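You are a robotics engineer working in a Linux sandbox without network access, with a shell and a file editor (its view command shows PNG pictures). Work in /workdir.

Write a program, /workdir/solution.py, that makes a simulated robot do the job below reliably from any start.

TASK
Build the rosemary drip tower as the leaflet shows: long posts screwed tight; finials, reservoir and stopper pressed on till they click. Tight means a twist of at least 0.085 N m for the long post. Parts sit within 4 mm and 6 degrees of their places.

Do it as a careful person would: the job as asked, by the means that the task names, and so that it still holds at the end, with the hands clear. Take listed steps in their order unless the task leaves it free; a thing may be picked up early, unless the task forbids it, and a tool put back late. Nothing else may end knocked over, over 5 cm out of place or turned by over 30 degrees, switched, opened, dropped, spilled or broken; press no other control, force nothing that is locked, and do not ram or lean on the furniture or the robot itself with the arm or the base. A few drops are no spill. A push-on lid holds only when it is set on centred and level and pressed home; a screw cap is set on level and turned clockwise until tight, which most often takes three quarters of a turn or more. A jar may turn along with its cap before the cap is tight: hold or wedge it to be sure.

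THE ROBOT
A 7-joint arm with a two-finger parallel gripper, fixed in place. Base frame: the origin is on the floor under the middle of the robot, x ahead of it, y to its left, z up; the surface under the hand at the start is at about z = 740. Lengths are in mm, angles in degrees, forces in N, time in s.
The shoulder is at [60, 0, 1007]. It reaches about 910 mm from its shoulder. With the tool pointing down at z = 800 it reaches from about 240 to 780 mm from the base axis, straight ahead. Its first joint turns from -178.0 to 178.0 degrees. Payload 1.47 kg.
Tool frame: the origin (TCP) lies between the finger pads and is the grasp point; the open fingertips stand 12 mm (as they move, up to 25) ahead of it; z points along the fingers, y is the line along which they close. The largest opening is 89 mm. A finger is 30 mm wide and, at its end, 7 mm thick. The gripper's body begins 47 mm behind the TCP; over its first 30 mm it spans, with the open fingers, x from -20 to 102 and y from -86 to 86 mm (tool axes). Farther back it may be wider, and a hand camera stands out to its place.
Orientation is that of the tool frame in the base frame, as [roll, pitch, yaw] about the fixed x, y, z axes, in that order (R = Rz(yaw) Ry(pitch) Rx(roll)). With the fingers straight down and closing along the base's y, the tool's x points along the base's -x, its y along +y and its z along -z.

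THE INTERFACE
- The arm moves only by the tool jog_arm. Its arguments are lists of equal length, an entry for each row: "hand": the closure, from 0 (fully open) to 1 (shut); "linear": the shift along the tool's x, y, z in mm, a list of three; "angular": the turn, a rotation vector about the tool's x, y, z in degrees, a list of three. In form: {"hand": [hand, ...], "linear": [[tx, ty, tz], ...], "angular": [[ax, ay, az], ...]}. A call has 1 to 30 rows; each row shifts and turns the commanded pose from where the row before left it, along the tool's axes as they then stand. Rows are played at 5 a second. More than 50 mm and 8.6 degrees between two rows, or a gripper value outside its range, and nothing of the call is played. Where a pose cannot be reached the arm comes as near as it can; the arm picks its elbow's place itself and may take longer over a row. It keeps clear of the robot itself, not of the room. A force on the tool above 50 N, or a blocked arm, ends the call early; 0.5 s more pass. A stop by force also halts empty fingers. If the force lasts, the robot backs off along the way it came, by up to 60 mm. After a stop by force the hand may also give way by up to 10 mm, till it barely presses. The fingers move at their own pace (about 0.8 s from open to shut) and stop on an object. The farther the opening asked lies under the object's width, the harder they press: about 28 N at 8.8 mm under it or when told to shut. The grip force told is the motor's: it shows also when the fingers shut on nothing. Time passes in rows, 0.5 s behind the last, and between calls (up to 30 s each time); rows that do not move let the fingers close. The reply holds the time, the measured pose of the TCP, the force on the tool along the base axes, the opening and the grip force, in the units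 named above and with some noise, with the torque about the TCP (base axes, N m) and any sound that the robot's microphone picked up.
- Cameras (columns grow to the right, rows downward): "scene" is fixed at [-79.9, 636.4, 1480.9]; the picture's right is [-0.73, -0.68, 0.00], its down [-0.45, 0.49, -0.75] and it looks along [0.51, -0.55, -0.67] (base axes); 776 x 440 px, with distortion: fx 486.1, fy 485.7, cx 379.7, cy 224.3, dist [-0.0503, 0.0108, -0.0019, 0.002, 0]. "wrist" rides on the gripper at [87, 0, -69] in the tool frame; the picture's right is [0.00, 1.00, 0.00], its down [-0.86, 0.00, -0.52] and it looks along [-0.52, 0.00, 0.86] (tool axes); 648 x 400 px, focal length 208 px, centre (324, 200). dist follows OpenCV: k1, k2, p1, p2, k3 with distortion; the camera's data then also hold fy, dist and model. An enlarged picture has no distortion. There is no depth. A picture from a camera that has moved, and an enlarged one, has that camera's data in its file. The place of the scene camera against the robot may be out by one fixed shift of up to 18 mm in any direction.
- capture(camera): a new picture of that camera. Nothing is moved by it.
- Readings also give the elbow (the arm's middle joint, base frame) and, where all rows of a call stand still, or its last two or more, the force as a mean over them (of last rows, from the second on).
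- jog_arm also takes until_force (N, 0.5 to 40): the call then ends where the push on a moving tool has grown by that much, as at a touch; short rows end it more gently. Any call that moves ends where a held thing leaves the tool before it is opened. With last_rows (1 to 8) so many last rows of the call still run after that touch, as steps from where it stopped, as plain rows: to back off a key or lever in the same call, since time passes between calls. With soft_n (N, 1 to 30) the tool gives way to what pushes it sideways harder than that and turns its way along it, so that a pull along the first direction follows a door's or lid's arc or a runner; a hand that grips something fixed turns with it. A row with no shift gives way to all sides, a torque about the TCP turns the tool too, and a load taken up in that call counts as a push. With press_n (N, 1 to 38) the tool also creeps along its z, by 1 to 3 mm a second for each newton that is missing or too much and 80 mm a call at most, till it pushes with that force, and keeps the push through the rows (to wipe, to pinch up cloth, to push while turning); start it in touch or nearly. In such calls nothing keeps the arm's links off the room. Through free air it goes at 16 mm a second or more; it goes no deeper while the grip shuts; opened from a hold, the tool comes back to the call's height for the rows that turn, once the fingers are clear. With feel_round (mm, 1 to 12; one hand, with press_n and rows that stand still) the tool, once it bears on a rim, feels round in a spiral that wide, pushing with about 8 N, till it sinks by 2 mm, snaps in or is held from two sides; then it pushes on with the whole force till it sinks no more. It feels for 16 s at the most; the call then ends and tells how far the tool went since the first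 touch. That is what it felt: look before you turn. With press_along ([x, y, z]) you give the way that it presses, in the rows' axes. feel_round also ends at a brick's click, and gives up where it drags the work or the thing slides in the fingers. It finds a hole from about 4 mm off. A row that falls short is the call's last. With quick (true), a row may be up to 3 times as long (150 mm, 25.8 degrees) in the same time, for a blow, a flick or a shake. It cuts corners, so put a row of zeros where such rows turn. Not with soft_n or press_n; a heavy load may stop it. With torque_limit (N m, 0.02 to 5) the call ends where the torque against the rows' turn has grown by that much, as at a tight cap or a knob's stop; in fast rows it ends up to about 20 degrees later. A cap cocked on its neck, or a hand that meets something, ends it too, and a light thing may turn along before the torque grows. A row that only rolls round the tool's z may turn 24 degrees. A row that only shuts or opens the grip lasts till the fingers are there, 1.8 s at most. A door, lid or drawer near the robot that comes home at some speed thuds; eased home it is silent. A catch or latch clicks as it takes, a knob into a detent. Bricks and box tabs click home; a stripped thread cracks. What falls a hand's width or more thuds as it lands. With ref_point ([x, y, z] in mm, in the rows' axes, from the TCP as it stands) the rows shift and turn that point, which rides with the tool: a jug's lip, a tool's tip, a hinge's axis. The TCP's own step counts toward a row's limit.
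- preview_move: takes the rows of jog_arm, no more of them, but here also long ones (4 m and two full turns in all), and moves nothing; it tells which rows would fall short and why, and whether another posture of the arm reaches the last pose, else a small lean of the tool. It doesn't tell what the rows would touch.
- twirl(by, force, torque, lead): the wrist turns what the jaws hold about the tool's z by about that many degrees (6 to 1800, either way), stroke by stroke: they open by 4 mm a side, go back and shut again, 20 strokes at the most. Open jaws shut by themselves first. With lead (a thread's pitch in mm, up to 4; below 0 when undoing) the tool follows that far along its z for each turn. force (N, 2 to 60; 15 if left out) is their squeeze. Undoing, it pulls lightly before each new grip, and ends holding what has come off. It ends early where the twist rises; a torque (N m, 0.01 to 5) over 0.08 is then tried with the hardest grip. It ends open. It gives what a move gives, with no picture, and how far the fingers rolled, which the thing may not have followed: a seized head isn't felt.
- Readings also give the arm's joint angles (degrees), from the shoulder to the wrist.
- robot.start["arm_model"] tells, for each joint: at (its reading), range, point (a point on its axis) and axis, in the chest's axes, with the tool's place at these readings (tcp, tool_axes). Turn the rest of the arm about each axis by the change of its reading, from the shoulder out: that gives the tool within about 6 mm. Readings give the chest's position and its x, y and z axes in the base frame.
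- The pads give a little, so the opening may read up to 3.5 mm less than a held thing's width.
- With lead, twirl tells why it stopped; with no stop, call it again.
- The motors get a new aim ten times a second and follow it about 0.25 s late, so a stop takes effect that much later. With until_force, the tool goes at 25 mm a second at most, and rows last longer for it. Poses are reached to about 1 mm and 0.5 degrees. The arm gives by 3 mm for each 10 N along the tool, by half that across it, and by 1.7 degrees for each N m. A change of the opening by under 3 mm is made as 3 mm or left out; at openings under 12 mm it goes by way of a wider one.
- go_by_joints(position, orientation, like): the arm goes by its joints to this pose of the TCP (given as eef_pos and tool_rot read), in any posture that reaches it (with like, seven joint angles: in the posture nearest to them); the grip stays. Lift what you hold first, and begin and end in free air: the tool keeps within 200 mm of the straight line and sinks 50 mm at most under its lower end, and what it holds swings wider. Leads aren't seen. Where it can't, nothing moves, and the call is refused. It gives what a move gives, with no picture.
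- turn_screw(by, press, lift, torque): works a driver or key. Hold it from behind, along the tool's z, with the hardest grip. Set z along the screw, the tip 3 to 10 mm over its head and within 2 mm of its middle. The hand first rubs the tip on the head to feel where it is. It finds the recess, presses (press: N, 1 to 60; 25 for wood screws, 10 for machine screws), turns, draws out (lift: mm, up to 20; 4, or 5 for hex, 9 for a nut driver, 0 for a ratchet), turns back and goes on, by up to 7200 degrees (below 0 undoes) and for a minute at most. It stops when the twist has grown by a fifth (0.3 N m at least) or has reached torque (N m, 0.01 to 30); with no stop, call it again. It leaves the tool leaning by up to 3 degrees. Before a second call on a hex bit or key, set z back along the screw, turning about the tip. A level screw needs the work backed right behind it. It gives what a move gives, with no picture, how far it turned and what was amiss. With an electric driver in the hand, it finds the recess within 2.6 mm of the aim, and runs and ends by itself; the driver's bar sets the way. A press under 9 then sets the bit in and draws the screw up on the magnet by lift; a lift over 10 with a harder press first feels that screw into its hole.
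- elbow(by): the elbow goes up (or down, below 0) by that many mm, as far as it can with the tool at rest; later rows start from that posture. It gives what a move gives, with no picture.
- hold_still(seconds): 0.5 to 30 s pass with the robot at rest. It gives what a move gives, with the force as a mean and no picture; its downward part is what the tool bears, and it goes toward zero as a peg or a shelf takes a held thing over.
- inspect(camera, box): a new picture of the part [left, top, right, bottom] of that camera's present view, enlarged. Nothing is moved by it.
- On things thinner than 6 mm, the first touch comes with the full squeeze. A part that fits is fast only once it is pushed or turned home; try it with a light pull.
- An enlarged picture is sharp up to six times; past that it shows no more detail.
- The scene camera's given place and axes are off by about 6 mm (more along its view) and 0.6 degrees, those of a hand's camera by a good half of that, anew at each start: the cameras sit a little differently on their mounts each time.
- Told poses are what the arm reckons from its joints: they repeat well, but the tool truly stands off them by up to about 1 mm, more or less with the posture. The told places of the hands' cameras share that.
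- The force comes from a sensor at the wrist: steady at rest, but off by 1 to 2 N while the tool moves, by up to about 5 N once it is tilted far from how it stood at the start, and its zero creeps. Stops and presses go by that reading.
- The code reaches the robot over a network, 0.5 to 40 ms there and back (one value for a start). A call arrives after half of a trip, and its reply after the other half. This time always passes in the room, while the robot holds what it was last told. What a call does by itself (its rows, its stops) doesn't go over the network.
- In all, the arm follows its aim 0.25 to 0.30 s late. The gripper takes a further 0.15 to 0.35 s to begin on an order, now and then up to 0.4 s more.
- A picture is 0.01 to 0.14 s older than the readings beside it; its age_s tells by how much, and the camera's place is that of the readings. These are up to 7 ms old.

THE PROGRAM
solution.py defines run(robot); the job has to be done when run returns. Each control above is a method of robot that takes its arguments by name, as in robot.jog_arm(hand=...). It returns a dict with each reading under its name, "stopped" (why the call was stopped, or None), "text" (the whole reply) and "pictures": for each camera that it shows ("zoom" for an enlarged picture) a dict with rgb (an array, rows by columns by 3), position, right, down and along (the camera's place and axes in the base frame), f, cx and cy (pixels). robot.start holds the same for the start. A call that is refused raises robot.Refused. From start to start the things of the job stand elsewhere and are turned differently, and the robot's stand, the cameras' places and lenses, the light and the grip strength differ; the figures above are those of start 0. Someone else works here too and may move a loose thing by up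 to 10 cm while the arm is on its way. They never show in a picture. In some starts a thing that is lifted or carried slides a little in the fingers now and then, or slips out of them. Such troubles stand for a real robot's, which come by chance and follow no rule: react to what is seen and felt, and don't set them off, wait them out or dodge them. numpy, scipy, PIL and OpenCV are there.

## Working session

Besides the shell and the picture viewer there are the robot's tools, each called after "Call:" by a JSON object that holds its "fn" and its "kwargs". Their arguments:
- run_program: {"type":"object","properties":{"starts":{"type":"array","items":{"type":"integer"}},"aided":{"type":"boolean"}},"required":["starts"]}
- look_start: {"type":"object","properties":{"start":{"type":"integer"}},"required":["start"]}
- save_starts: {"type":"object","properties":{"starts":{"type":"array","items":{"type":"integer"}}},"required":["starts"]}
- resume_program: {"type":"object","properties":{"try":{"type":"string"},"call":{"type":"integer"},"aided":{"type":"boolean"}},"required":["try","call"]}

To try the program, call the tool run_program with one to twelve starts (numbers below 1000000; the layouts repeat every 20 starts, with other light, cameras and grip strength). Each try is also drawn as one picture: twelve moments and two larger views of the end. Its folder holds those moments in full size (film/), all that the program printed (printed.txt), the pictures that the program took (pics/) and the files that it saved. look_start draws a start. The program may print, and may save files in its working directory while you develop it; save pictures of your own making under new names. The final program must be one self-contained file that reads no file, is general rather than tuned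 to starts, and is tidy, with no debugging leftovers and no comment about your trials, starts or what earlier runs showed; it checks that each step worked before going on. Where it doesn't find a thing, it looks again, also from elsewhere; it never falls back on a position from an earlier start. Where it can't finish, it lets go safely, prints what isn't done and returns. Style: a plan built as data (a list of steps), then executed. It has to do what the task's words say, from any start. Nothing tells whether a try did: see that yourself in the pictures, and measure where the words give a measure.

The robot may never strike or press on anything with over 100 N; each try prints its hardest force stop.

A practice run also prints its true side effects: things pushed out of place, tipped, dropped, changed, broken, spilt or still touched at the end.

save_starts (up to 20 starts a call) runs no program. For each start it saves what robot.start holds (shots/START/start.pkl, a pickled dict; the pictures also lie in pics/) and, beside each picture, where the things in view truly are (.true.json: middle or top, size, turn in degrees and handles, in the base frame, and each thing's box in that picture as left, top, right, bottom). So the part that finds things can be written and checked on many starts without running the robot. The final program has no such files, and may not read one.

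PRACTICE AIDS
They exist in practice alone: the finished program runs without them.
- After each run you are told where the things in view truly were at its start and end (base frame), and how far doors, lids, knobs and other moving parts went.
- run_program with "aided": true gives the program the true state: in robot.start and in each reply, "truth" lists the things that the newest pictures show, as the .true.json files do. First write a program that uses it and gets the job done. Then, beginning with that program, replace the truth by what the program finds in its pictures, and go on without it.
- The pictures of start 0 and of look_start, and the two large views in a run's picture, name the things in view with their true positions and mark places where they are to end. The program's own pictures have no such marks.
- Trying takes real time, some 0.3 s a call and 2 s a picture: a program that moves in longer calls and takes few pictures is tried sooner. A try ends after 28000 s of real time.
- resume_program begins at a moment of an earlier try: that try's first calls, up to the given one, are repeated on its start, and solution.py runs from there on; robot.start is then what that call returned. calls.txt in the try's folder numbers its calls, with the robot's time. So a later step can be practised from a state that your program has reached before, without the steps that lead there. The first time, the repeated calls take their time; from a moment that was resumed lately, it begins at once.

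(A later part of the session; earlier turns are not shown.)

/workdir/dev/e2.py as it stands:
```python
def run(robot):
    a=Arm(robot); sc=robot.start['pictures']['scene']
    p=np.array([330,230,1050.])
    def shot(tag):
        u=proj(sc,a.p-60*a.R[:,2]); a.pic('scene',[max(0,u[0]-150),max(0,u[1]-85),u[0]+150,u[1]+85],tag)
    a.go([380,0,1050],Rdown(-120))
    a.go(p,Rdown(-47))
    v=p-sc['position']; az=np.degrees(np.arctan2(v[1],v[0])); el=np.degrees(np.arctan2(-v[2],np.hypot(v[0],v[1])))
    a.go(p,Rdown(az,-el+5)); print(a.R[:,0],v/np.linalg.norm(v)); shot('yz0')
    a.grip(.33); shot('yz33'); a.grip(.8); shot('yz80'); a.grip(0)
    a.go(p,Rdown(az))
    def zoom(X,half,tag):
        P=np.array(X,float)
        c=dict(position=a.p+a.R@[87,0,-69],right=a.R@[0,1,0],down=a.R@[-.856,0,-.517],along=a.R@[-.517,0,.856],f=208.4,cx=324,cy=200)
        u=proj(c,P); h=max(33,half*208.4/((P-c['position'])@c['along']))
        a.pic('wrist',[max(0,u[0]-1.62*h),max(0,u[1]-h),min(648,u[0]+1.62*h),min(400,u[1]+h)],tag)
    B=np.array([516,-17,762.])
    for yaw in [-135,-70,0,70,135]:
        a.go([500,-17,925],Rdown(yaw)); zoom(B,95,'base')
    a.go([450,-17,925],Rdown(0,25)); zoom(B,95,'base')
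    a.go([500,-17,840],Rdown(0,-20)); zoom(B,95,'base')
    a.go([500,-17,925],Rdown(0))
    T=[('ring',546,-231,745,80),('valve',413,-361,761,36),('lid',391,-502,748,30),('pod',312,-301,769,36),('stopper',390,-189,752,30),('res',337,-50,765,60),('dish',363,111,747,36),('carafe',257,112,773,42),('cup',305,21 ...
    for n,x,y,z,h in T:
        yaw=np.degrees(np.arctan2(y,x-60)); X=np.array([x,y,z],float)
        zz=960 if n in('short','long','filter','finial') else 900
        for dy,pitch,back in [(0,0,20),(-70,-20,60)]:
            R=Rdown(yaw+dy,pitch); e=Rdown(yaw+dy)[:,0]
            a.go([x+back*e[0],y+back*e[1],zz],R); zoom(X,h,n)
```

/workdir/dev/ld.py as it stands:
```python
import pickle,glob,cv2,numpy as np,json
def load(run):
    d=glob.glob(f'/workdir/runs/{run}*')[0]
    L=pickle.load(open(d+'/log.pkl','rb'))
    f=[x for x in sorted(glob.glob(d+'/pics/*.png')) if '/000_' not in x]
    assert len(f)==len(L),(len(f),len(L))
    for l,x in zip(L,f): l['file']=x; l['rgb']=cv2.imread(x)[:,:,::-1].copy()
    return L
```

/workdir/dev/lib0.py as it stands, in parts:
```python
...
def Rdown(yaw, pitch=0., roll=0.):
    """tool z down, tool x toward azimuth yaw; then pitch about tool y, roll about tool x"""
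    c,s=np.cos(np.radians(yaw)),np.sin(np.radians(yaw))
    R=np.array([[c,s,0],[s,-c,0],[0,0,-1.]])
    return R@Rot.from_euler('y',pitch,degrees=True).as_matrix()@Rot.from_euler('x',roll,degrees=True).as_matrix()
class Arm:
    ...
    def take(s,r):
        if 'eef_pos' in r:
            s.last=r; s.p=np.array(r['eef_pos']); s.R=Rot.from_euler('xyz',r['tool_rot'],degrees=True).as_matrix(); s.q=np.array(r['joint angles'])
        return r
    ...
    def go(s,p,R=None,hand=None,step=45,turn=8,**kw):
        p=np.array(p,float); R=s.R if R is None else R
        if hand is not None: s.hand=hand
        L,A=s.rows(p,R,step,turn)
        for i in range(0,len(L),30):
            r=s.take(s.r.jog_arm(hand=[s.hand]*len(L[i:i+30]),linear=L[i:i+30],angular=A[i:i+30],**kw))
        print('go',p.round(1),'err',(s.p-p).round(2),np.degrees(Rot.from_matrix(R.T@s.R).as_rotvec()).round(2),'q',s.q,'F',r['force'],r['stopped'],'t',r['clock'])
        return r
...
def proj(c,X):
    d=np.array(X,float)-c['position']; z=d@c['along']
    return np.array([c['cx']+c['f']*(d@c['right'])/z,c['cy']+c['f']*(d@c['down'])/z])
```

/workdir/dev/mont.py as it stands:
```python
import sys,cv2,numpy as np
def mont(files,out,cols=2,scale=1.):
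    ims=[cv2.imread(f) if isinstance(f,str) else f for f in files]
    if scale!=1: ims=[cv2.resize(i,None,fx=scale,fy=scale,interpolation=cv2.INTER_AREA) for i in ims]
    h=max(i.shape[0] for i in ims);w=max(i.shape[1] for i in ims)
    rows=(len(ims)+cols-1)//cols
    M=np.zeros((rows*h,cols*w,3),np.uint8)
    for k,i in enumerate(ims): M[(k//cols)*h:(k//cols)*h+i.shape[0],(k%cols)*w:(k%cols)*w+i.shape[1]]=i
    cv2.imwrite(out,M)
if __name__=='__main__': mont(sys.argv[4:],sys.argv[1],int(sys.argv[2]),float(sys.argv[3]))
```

View /tmp/a.png

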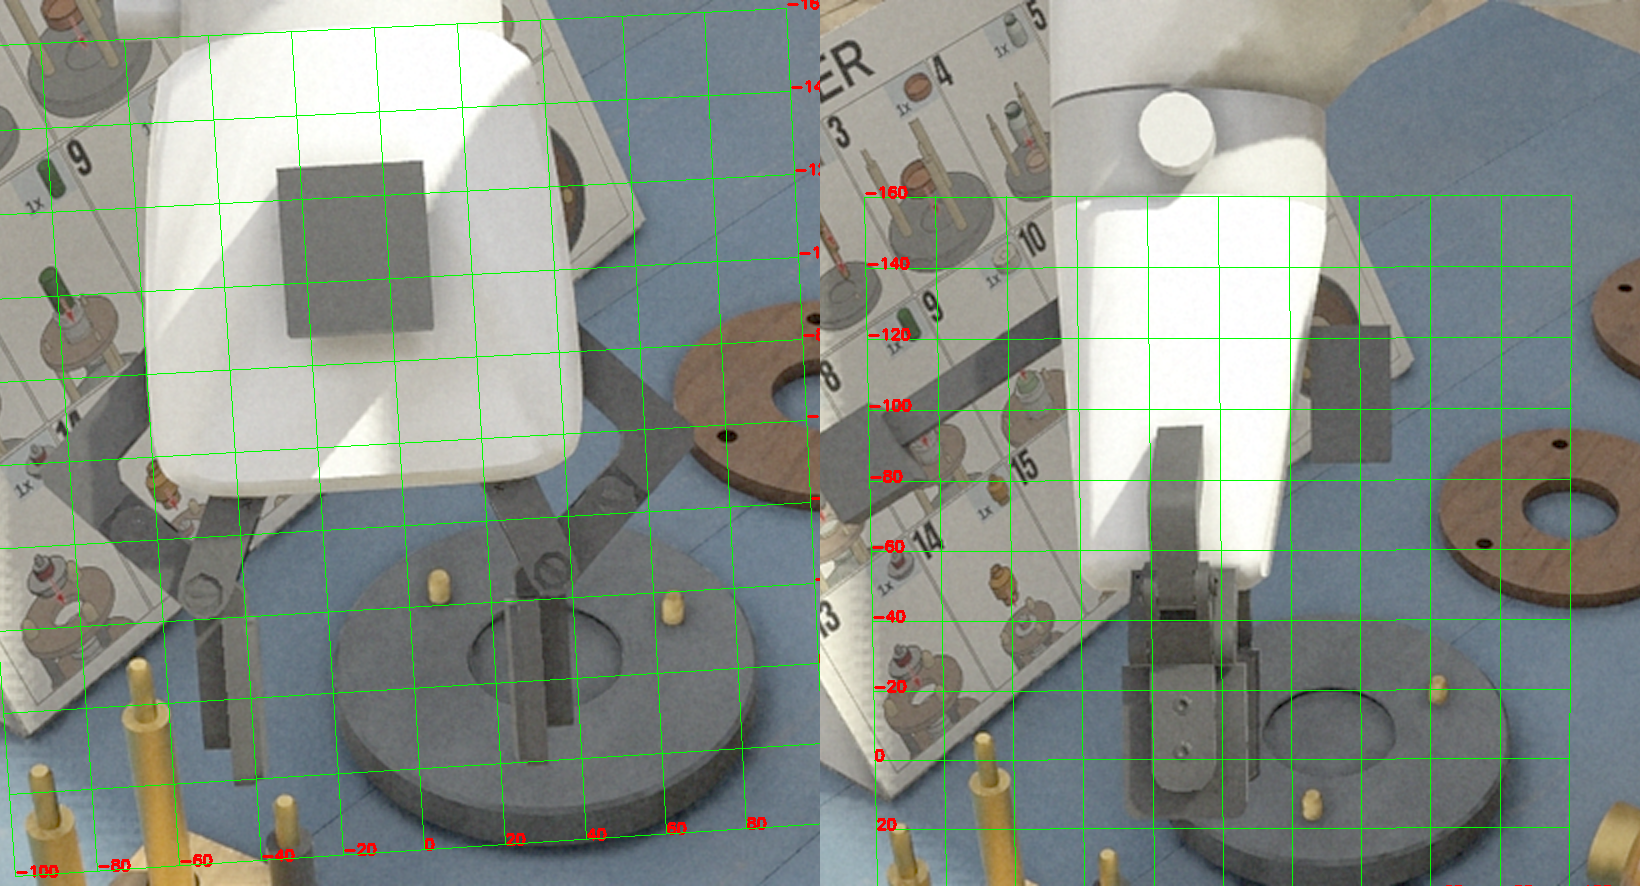

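View /tmp/b.png

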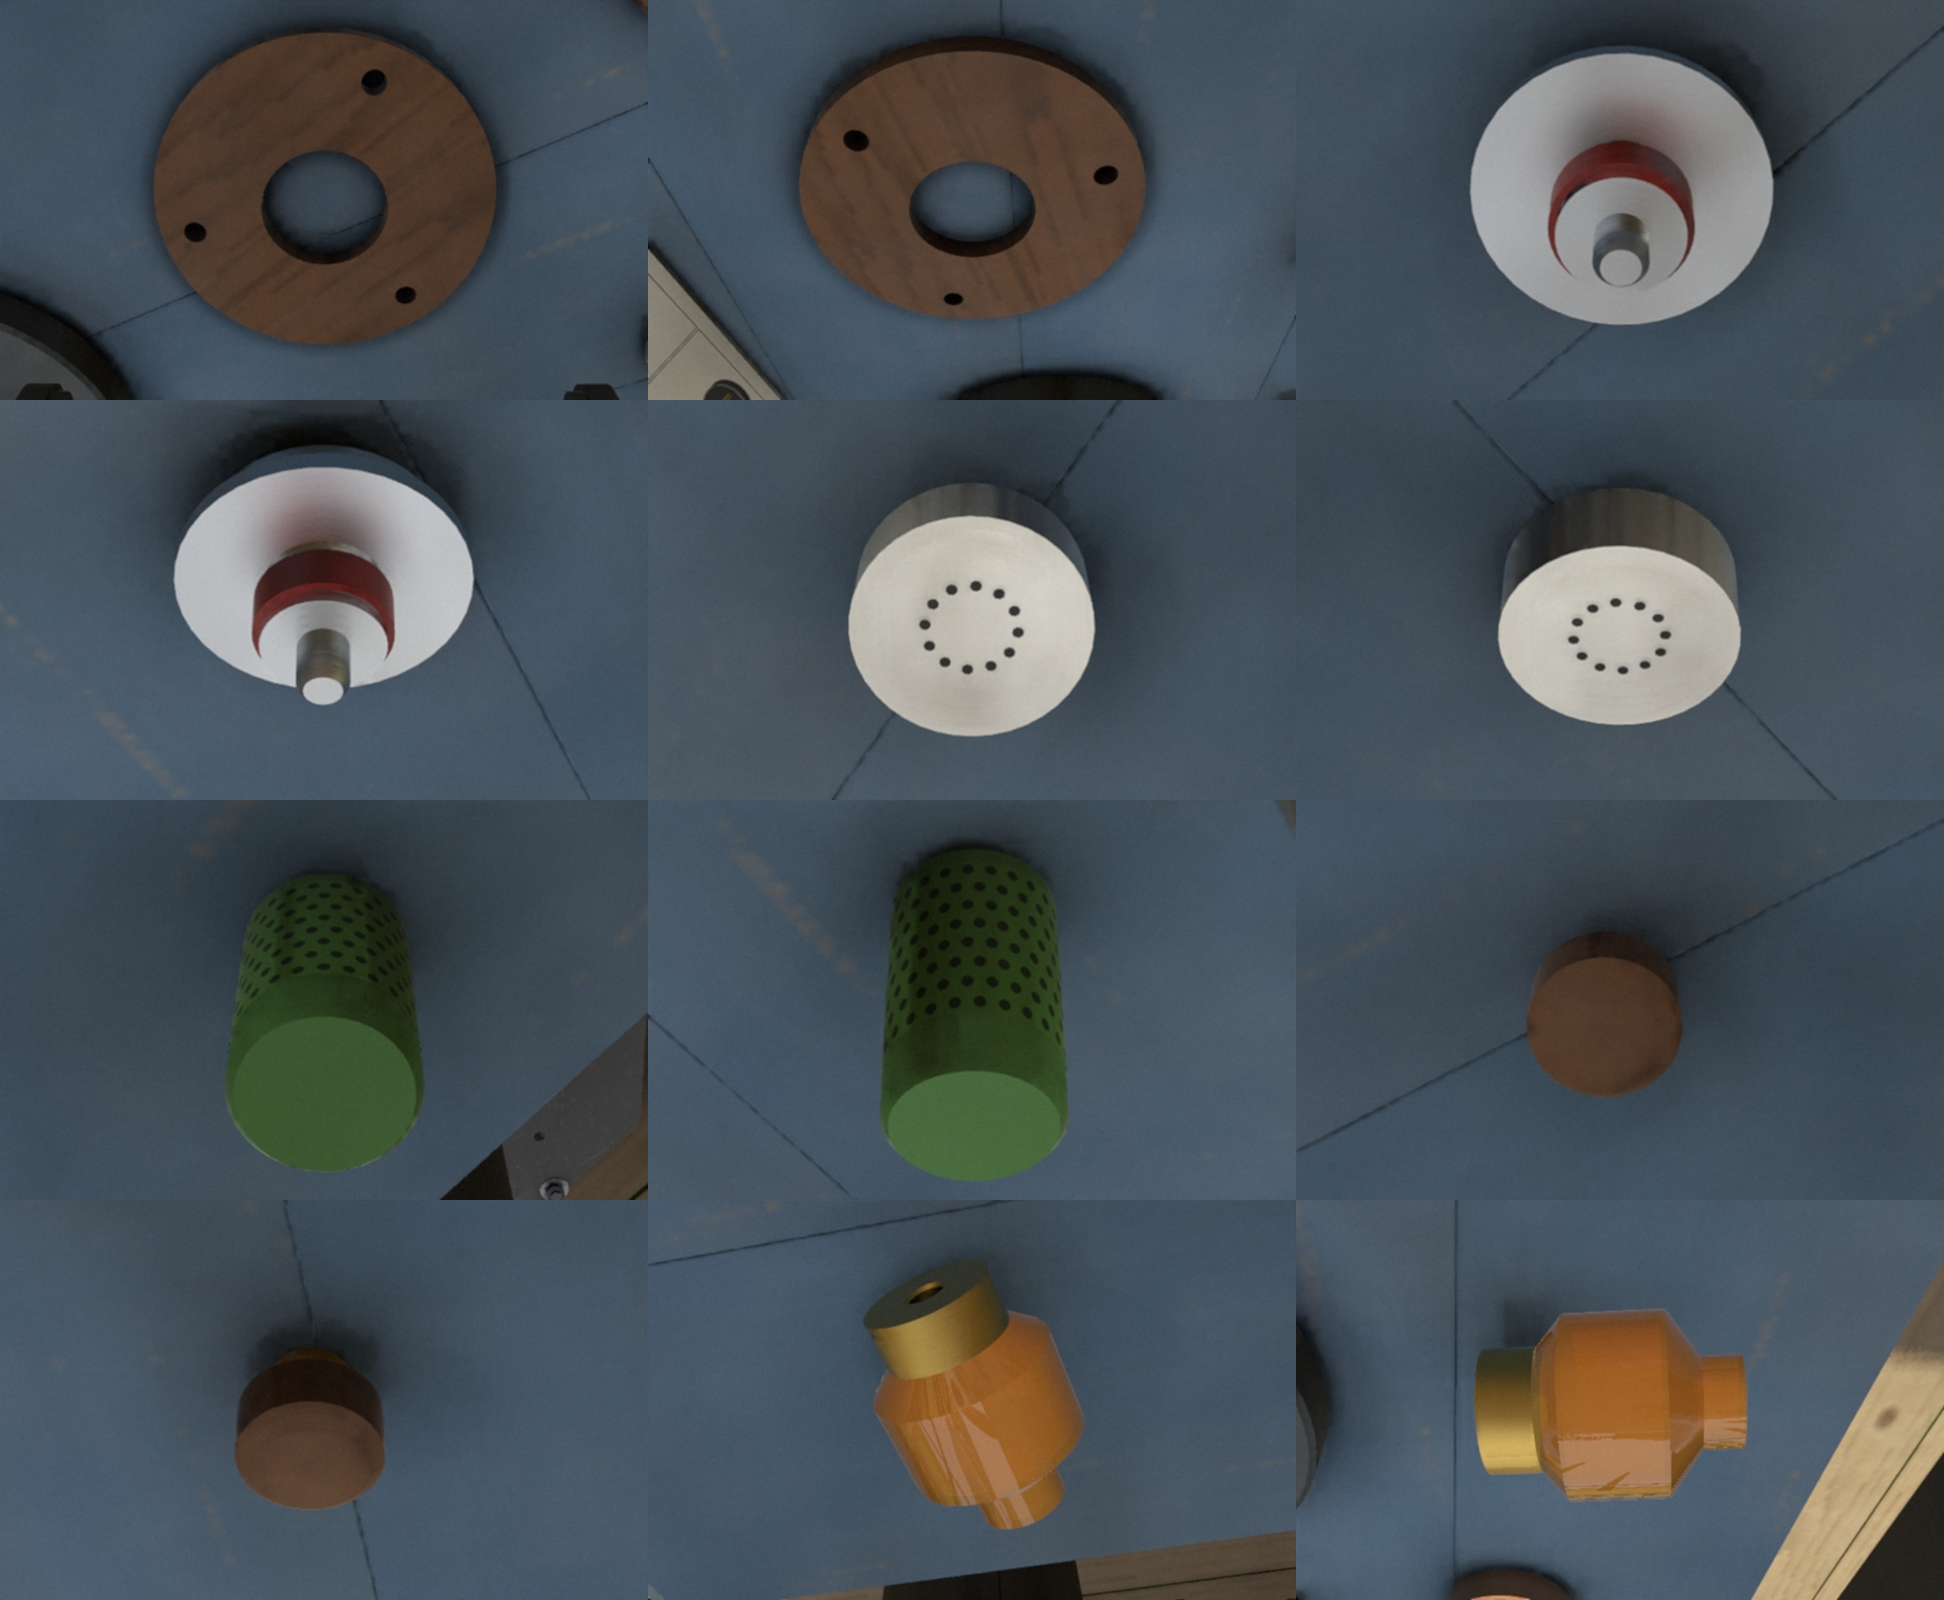

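View /tmp/c.png

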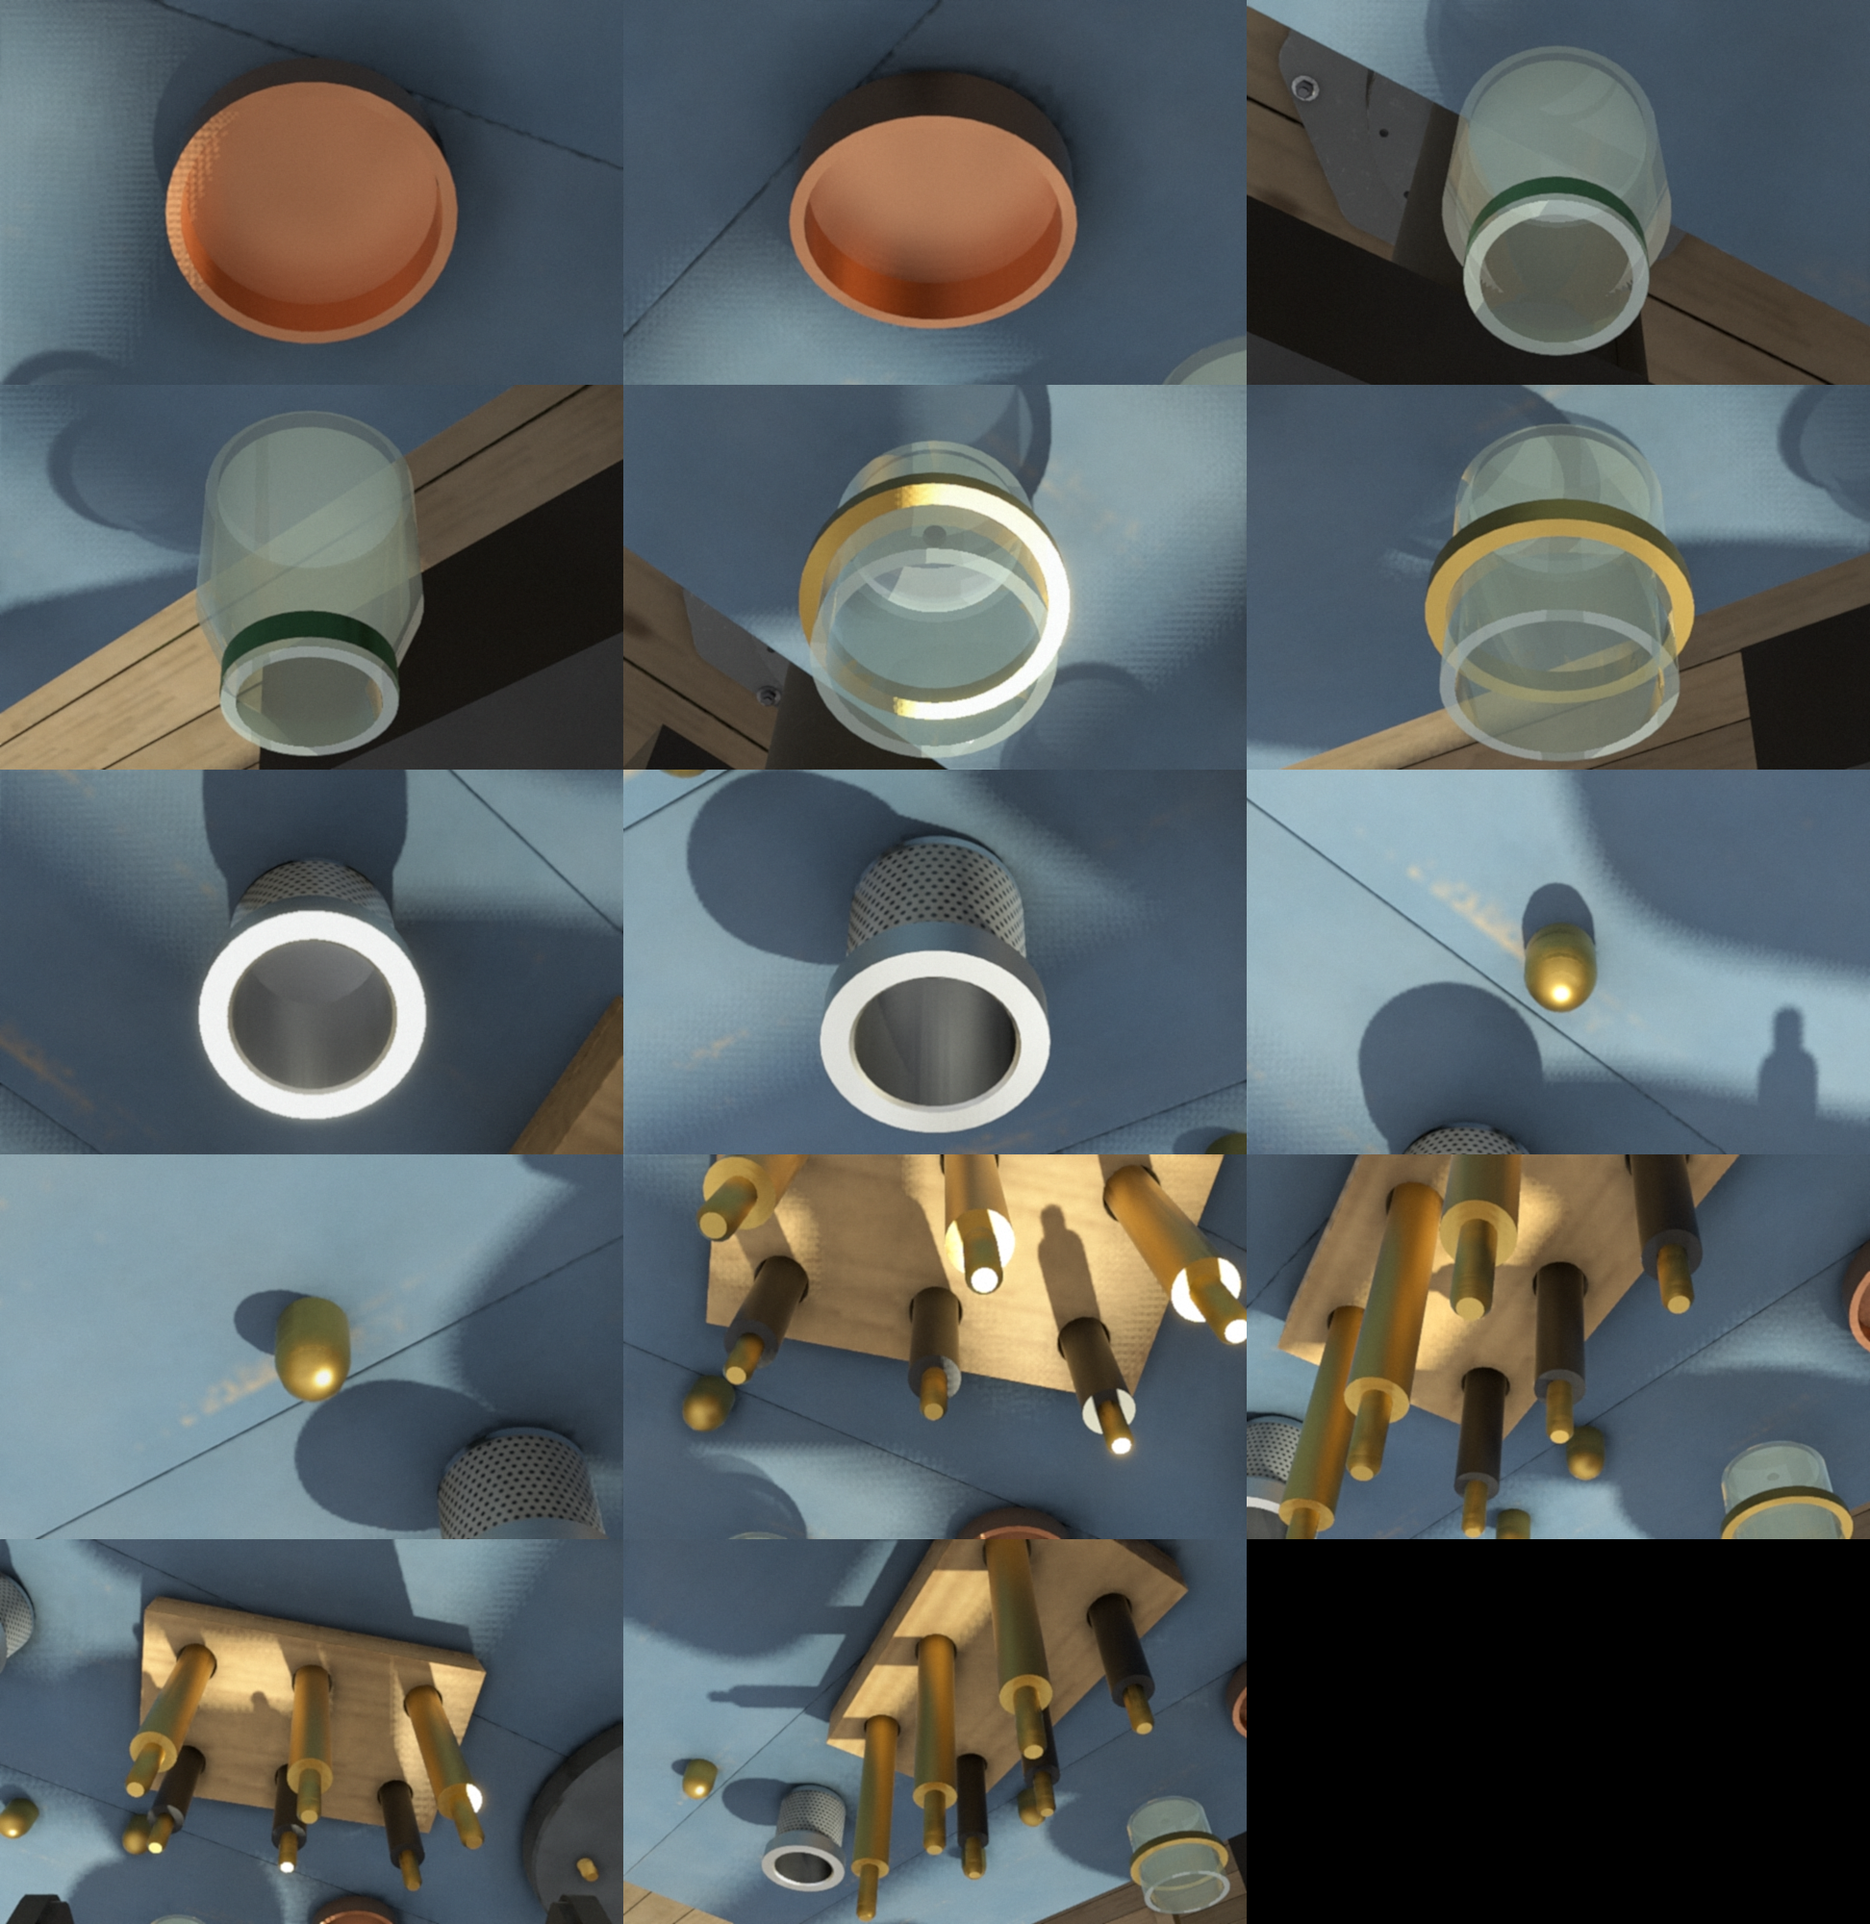

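```bash
cd /workdir
cat > dev/vis.py <<'EOF'
import numpy as np, cv2
from scipy.spatial.transform import Rotation

def turn(rotvec):
    return Rotation.from_rotvec(rotvec).as_matrix()

def frame(p=(0, 0, 0), R=np.eye(3)):
    T = np.eye(4)
    T[:3, :3], T[:3, 3] = R, p
    return T

def inverse(T):
    return frame(-T[:3, :3].T @ T[:3, 3], T[:3, :3].T)

def apply(T, points):
    return np.asarray(points, float) @ T[:3, :3].T + T[:3, 3]

def nudge(x):
    return frame(x[:3], turn(np.radians(x[3:6])))

class Lathe:
    """A solid of revolution; its profile is a list of (radius, height), anticlockwise."""
    def __init__(self, profile, at=(0, 0), solid=True):
        self.profile = np.array(profile, float)
        self.at = np.array([*at, 0.0])
        self.solid = solid
        self.radius = self.profile[:, 0].max()
        self.low, self.high = self.profile[:, 1].min(), self.profile[:, 1].max()
        mirrored = np.vstack([self.profile, self.profile[::-1] * [-1, 1]])
        grid = np.zeros((int((self.high - self.low) * 10) + 21, int(self.radius * 20) + 21), np.uint8)
        cv2.fillPoly(grid, [np.round((mirrored + [self.radius + 1, 1 - self.low]) * 10).astype(np.int32)], 1)
        self.grid = cv2.erode(grid, np.ones((5, 5), np.uint8))

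    def hides(self, points, eye):
        """Which points lie behind this solid, seen from eye."""
        p, d = points - self.at, eye - points
        a = np.maximum((d[:, :2] ** 2).sum(1), 1e-9)
        mid = -(p[:, :2] * d[:, :2]).sum(1) / a
        gap = mid ** 2 - ((p[:, :2] ** 2).sum(1) - self.radius ** 2) / a
        half = np.sqrt(np.maximum(gap, 0))
        dz = np.where(np.abs(d[:, 2]) < 1e-6, 1e-6, d[:, 2])
        u, v = (self.low - p[:, 2]) / dz, (self.high - p[:, 2]) / dz
        first = np.maximum.reduce([mid - half, np.minimum(u, v), np.zeros(len(p))])
        last = np.minimum.reduce([mid + half, np.maximum(u, v), np.ones(len(p))])
        hidden = np.zeros(len(p), bool)
        k = (gap > 0) & (last > first)
        t = first[k, None] + (last - first)[k, None] * np.linspace(0.02, 0.98, 40)
        q = p[k, None] + t[..., None] * d[k, None]
        row = ((q[..., 2] + 1 - self.low) * 10 + 0.5).astype(int)
        col = ((np.hypot(q[..., 0], q[..., 1]) + self.radius + 1) * 10 + 0.5).astype(int)
        hidden[k] = self.grid[row, col].any(1)
        return hidden

    def edges(self, eye, spacing):
        """Points and tangents of the creases and of the outline."""
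        eye = eye - self.at
        far, bearing = np.hypot(*eye[:2]), np.arctan2(eye[1], eye[0])
        step = np.diff(self.profile, axis=0)
        length = np.linalg.norm(step, axis=1)
        normal = step[:, ::-1] * [1, -1] / length[:, None]
        points, tangents, ids = [], [], []
        for i, (r, h) in enumerate(self.profile):
            if r == 0:
                continue
            t = bearing + np.linspace(0, 2 * np.pi, max(10, int(2 * np.pi * r / spacing)), endpoint=False)
            sides = normal[max(i - 1, 0)], normal[min(i, len(normal) - 1)]
            facing = [n[0] * (far * np.cos(t - bearing) - r) + n[1] * (eye[2] - h) > 0 for n in sides]
            t = t[(facing[0] | facing[1]) if sides[0] @ sides[1] < 0.8 else (facing[0] ^ facing[1])]
            points.append(np.c_[r * np.cos(t), r * np.sin(t), np.full(len(t), h)])
            tangents.append(np.c_[-np.sin(t), np.cos(t), 0 * t])
            ids.append(np.full(len(t), float(i)))
        for i, ((r, h), n) in enumerate(zip(self.profile, normal)):
            if n[0] < 0.1:
                continue
            c = (n[0] * r - n[1] * (eye[2] - h)) / (n[0] * far + 1e-9)
            if abs(c) >= 1:
                continue
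            count = max(1, round(length[i] / spacing))
            s = (np.arange(count) + 0.5) / count
            rh = self.profile[i] + s[:, None] * step[i]
            for t in bearing + np.arccos(c) * np.array([1, -1]):
                points.append(np.c_[rh[:, 0] * np.cos(t), rh[:, 0] * np.sin(t), rh[:, 1]])
                tangents.append(np.tile([step[i, 0] * np.cos(t), step[i, 0] * np.sin(t), step[i, 1]] / length[i], (count, 1)))
                ids.append(i + s)
        return np.vstack(points) + self.at, np.vstack(tangents), np.concatenate(ids)

class Picture:
    def __init__(self, data):
        self.rgb = data["rgb"]
        self.told = frame(data["position"], Rotation.from_matrix(np.c_[data["right"], data["down"], data["along"]]).as_matrix())
        self.f, self.centre = data["f"], np.array([data["cx"], data["cy"]]) - 0.5
        self.tone = np.sqrt(self.rgb.astype(np.float32) + 4)
        self.smooth = cv2.GaussianBlur(self.tone, (0, 0), 0.8)

    def pixels(self, points):
        return self.centre + self.f * points[..., :2] / np.maximum(points[..., 2:], 1)

    def inside(self, uv, margin=2):
        return ((uv > margin) & (uv < np.array(self.rgb.shape[1::-1]) - 1 - margin)).all(-1)

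    def sample(self, image, uv):
        uv = uv.astype(np.float32)
        return cv2.remap(image, uv[..., 0], uv[..., 1], cv2.INTER_LINEAR, borderMode=cv2.BORDER_REPLICATE)

    def nearest_edges(self, uv, normal, reach):
        """Offset along each normal of the likeliest edge, and its strength from 0 to 1."""
        s = np.arange(-reach - 1.5, reach + 1.6, 0.5)
        line = uv[:, None] + s[None, :, None] * normal[:, None]
        along = normal[:, None, ::-1] * [1, -1]
        colour = sum(self.sample(self.smooth, line + k * along) for k in (-2, 0, 2)) / 3
        g = np.linalg.norm(colour[:, 2:] - colour[:, :-2], axis=2)
        peak = (g[:, 1:-1] >= g[:, 2:]) & (g[:, 1:-1] > g[:, :-2])
        strength = g[:, 1:-1] ** 2 / (g[:, 1:-1] ** 2 + 0.25 ** 2) * peak
        best = (strength * np.exp(-0.5 * (s[2:-2] / reach) ** 2)).argmax(1)
        k = np.arange(len(uv))
        a, b, c = g[k, best], g[k, best + 1], g[k, best + 2]
        return s[best + 2] + 0.25 * np.clip((a - c) / np.minimum(a - 2 * b + c, -1e-6), -1, 1), strength[k, best]

def trace(pic, lathes, T, spacing_px=5):
    """Visible edge points of a shape at pose T in the camera's frame, with pixels and normals."""
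    eye = inverse(T)[:3, 3]
    spacing = spacing_px * max(T[2, 3], 60) / pic.f
    E = [l.edges(eye, spacing) for l in lathes]
    points, tangents = np.vstack([e[0] for e in E]), np.vstack([e[1] for e in E])
    ids = np.concatenate([e[2] + 100 * k for k, e in enumerate(E)])
    uv = pic.pixels(apply(T, points))
    keep = pic.inside(uv)
    for l in lathes:
        if l.solid:
            keep &= ~l.hides(points, eye)
    points, tangents, uv = points[keep], tangents[keep], uv[keep]
    d = pic.pixels(apply(T, points + 0.05 * tangents)) - uv
    normal = d[:, ::-1] * [1, -1] / (np.linalg.norm(d, axis=1, keepdims=True) + 1e-9)
    return points, uv, normal, ids[keep]

def draw(pic, items, scale=2):
    im = cv2.resize(pic.rgb[:, :, ::-1], None, fx=scale, fy=scale, interpolation=cv2.INTER_CUBIC)
    im = (255 * (im / 255.) ** .7).astype(np.uint8)
    for lathes, T in items:
        _, uv, n, _ = trace(pic, lathes, T, 7)
        for u in uv:
            cv2.circle(im, tuple(((u + .5) * scale * 16 - 8).astype(int)), 20, (0, 255, 255), -1, cv2.LINE_AA, 4)
    return im

def fit(layout, x, sigma, reaches=(8, 5, 3, 2, 2), verbose=False):
    """layout(x) -> list of (picture, lathes, T); profile changes allowed between rounds only"""
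    x0 = np.array(x, float); x = x0.copy(); sigma = np.array(sigma, float)
    for reach in reaches:
        M = []
        for pic, lathes, T in layout(x):
            P, uv, n, ids = trace(pic, lathes, T)
            off, w = pic.nearest_edges(uv, n, reach)
            M.append((P, n, (uv * n).sum(1) + off, w))
        w0 = np.concatenate([m[3] for m in M])
        res = lambda x: np.concatenate([(pic.pixels(apply(T, P)) * n).sum(1) - d for (pic, _, T), (P, n, d, _) in zip(layout(x), M)])
        r0 = res(x)
        J = np.stack([(res(x + 1e-3 * e) - r0) / 1e-3 for e in np.eye(len(x))], 1)
        dx = np.zeros(len(x))
        for it in range(6):
            r = r0 + J @ dx
            w = w0 / (1 + (r / (reach * (1 if it < 2 else .25))) ** 2) ** 2
            dx = np.linalg.solve(J.T @ (w[:, None] * J) / 4 + np.diag(sigma ** -2), -J.T @ (w * r0) / 4 - (x - x0) / sigma ** 2)
        x = x + dx
        if verbose: print(reach, x.round(2), 'inl', (w0 * (np.abs(r) < 1)).mean().round(2), 'med', np.median(np.abs(r)).round(2))
    return x, (w0 * (np.abs(r) < 1)).mean()
EOF
cat > dev/t1.py <<'EOF'
import sys; sys.path.insert(0,'dev')
from ld import *; from vis import *; from mont import mont
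np.set_printoptions(suppress=True,linewidth=200)
L=load('006')
B=[Picture(l) for l in L if l['tag']=='base']
def base(R=53,H=22):
    b=[Lathe([(0,0),(83,0),(83,H-2),(81,H),(30,H),(30,H-3),(0,H-3)])]
    for k in range(3):
        a=np.radians(90+120*k)
        b.append(Lathe([(4,H),(4,33.5),(2.7,35),(0,35)],(R*np.cos(a),R*np.sin(a))))
    return b
b=base()
T=nudge([516,-17,740,0,0,-85])
mont([draw(p,[(b,inverse(p.told)@T)],1.5) for p in [B[0],B[2],B[5],B[6]]],'/tmp/a.png',2)
EOF
python3 dev/t1.py
```

```text
(no output)
```

View /tmp/a.png

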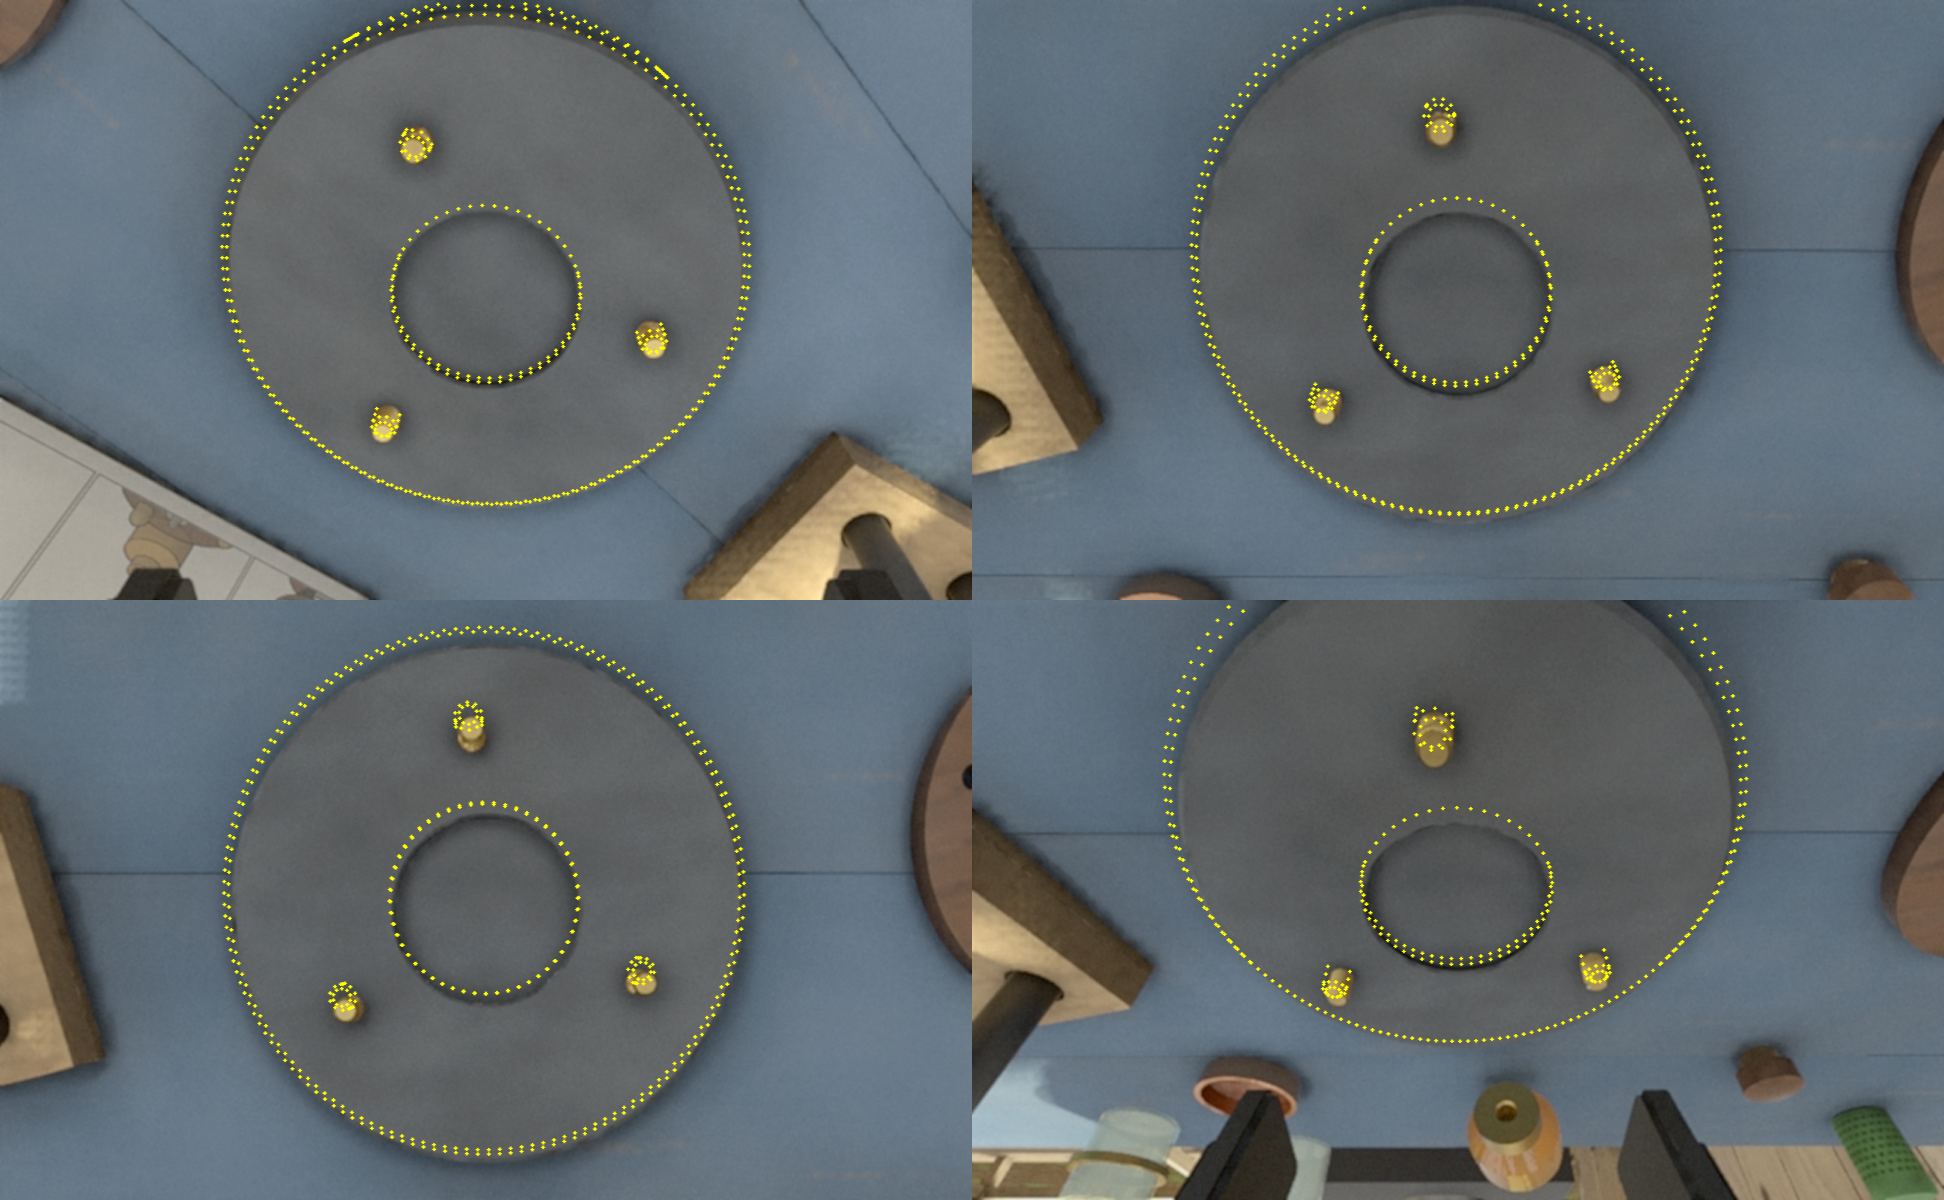

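```bash
cd /workdir; cat > dev/dims.py <<'EOF'
"""dev only: joint fit with profile parameters"""
import sys; sys.path.insert(0,'/workdir/dev')
from ld import *; from vis import *; from mont import mont
np.set_printoptions(suppress=True,linewidth=200)
def fitdims(layout,P,reaches=(8,5,3,2,2)):
    """P: dict name->(value,sigma); layout(d)-> list of (pic,[(profile,at,solid)],T)"""
    names=list(P); x0=np.array([P[n][0] for n in names],float); sg=np.array([P[n][1] for n in names],float); x=x0.copy()
    lay=lambda x: layout(dict(zip(names,x)))
    for reach in reaches:
        M=[]
        for pic,spec,T in lay(x):
            la=[Lathe(*s) for s in spec]
            Pn,uv,n,ids=trace(pic,la,T)
            off,w=pic.nearest_edges(uv,n,reach)
            k=(ids//100).astype(int); at=np.array([l.at for l in la])[k]
            M.append((k,ids%100,np.arctan2(*(Pn-at)[:,1::-1].T),n,(uv*n).sum(1)+off,w))
        w0=np.concatenate([m[5] for m in M])
        def res(x):
            o=[]
            for (pic,spec,T),(k,i,t,n,d,w) in zip(lay(x),M):
                Q=np.zeros((len(k),3))
                for j,s in enumerate(spec):
                    pr=np.array(s[0],float); m=k==j; a=np.arange(len(pr))
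                    r=np.interp(i[m],a,pr[:,0]); at=s[1] if len(s)>1 else (0,0)
                    Q[m]=np.c_[at[0]+r*np.cos(t[m]),at[1]+r*np.sin(t[m]),np.interp(i[m],a,pr[:,1])]
                o.append((pic.pixels(apply(T,Q))*n).sum(1)-d)
            return np.concatenate(o)
        r0=res(x); J=np.stack([(res(x+1e-3*e)-r0)/1e-3 for e in np.eye(len(x))],1); dx=0*x
        for it in range(8):
            r=r0+J@dx; w=w0/(1+(r/(reach*(1 if it<3 else .3)))**2)**2
            H=J.T@(w[:,None]*J)/4+np.diag(sg**-2)
            dx=np.linalg.solve(H,-J.T@(w*r0)/4-(x-x0)/sg**2)
        x=x+dx
    sd=np.sqrt(np.diag(np.linalg.inv(H)))
    print(' '.join('%s=%.2f(%.2f)'%t for t in zip(names,x,sd)))
    i=0;q=[]
    for m in M: j=i+len(m[0]); q.append((w0[i:j]*(abs(r[i:j])<1)).mean()); i=j
    print('inliers',np.round(q,2))
    return dict(zip(names,x))
def three(prof,R,solid=True): return [(prof,(R*np.cos(np.radians(90+120*k)),R*np.sin(np.radians(90+120*k))),solid) for k in range(3)]
def show(lay,out,cols=2,scale=1.5,sel=None):
    lay=lay if sel is None else [lay[i] for i in sel]
    mont([draw(p,[([Lathe(*s) for s in spec],T)],scale) for p,spec,T in lay],out,cols)
EOF
cat > dev/e3.py <<'EOF'
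def run(robot):
    a=Arm(robot)
    def still(n=2): a.take(robot.jog_arm(hand=[a.hand]*n,linear=[[0,0,0]]*n,angular=[[0,0,0]]*n))
    def zoom(X,half,tag):
        still(1)
        P=np.array(X,float)
        c=dict(position=a.p+a.R@[87,0,-69],right=a.R@[0,1,0],down=a.R@[-.856,0,-.517],along=a.R@[-.517,0,.856],f=208.4,cx=324,cy=200)
        u=proj(c,P); h=max(33,half*208.4/((P-c['position'])@c['along']))
        return a.pic('wrist',[max(0,u[0]-1.62*h),max(0,u[1]-h),min(648,u[0]+1.62*h),min(400,u[1]+h)],tag)
    C=np.array([546,-231,750.])
    a.go([500,-231,1000],Rdown(-120))
    a.go([546,-231,900],Rdown(-150))
    for yaw in [-150,-90,-30,30,90]:
        a.go([546,-231,870],Rdown(yaw)); zoom(C,75,'ring')
    a.go([546,-231,800],Rdown(-90)); zoom(C,75,'ring')
    a.go([500,-231,800],Rdown(0,35)); zoom(C,75,'ring')
    a.go([500,-231,960],Rdown(0,10)); zoom(C,75,'ring')
    # response to small steps
    for i in range(8):
        r=a.take(robot.jog_arm(hand=[0],linear=[[0.25,0,0]],angular=[[0,0,0]])); print('step',r['eef_pos'],r['tool_rot'])
    for i in range(3):
        still(1); print('still',a.p)
    for i in range(8):
        r=a.take(robot.jog_arm(hand=[0],linear=[[-0.25,0,0]],angular=[[0,0,0]])); print('step',r['eef_pos'],r['tool_rot'])
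    for i in range(4): a.go([500,-231,940],Rdown(0,0))
    # low side views
    B=np.array([516,-17,762.])
    a.go([516,-40,900],Rdown(-90)); a.go([516,-30,820],Rdown(-90,-20)); zoom(B,95,'base')
    for k in range(3):
        t=np.radians(5+120*k); zoom(B+[53*np.cos(t),53*np.sin(t),6],10,'stud')
    a.go([516,-30,840],Rdown(-90,0)); a.go([500,-17,840],Rdown(-10,0))
    for k in range(3):
        t=np.radians(5+120*k); zoom(B+[53*np.cos(t),53*np.sin(t),6],10,'stud')
    zoom(B,35,'base')
    a.go([500,-17,900])
    T=[('valve',413,-361,761,36,-20,810),('stopper',390,-189,752,22,-110,800),('res',337,-50,765,60,-20,825),('dish',363,111,747,36,-70,800),('carafe',257,112,773,42,-60,840),('cup',305,212,770,42,115,835),('filter',478,367,766,38,140,830),('finial',546,389,751,20,60,800),('long',504,268,860,25,105,900),('short',452,254,820,25,140,905)]
    for n,x,y,z,h,yaw,zz in T:
        X=np.array([x,y,z],float)
        a.go([a.p[0],a.p[1],930]); a.go([x,y,930],Rdown(np.degrees(np.arctan2(y,x-60))))
        a.go([x,y,930],Rdown(yaw,0)); a.go([x,y,zz+20]); zoom(X,h,n)
        a.go([x,y,zz],Rdown(yaw,-25)); zoom(X,h,n)
        if n=='long': zoom([x,y,800],50,n)
    a.go([a.p[0],a.p[1],930])
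EOF
cat dev/lib0.py dev/e3.py | sed "s/print('go',/if abs(p[2]-940)<1 or r['stopped']: print('go',/" > solution.py
```

```text
(no output)
```

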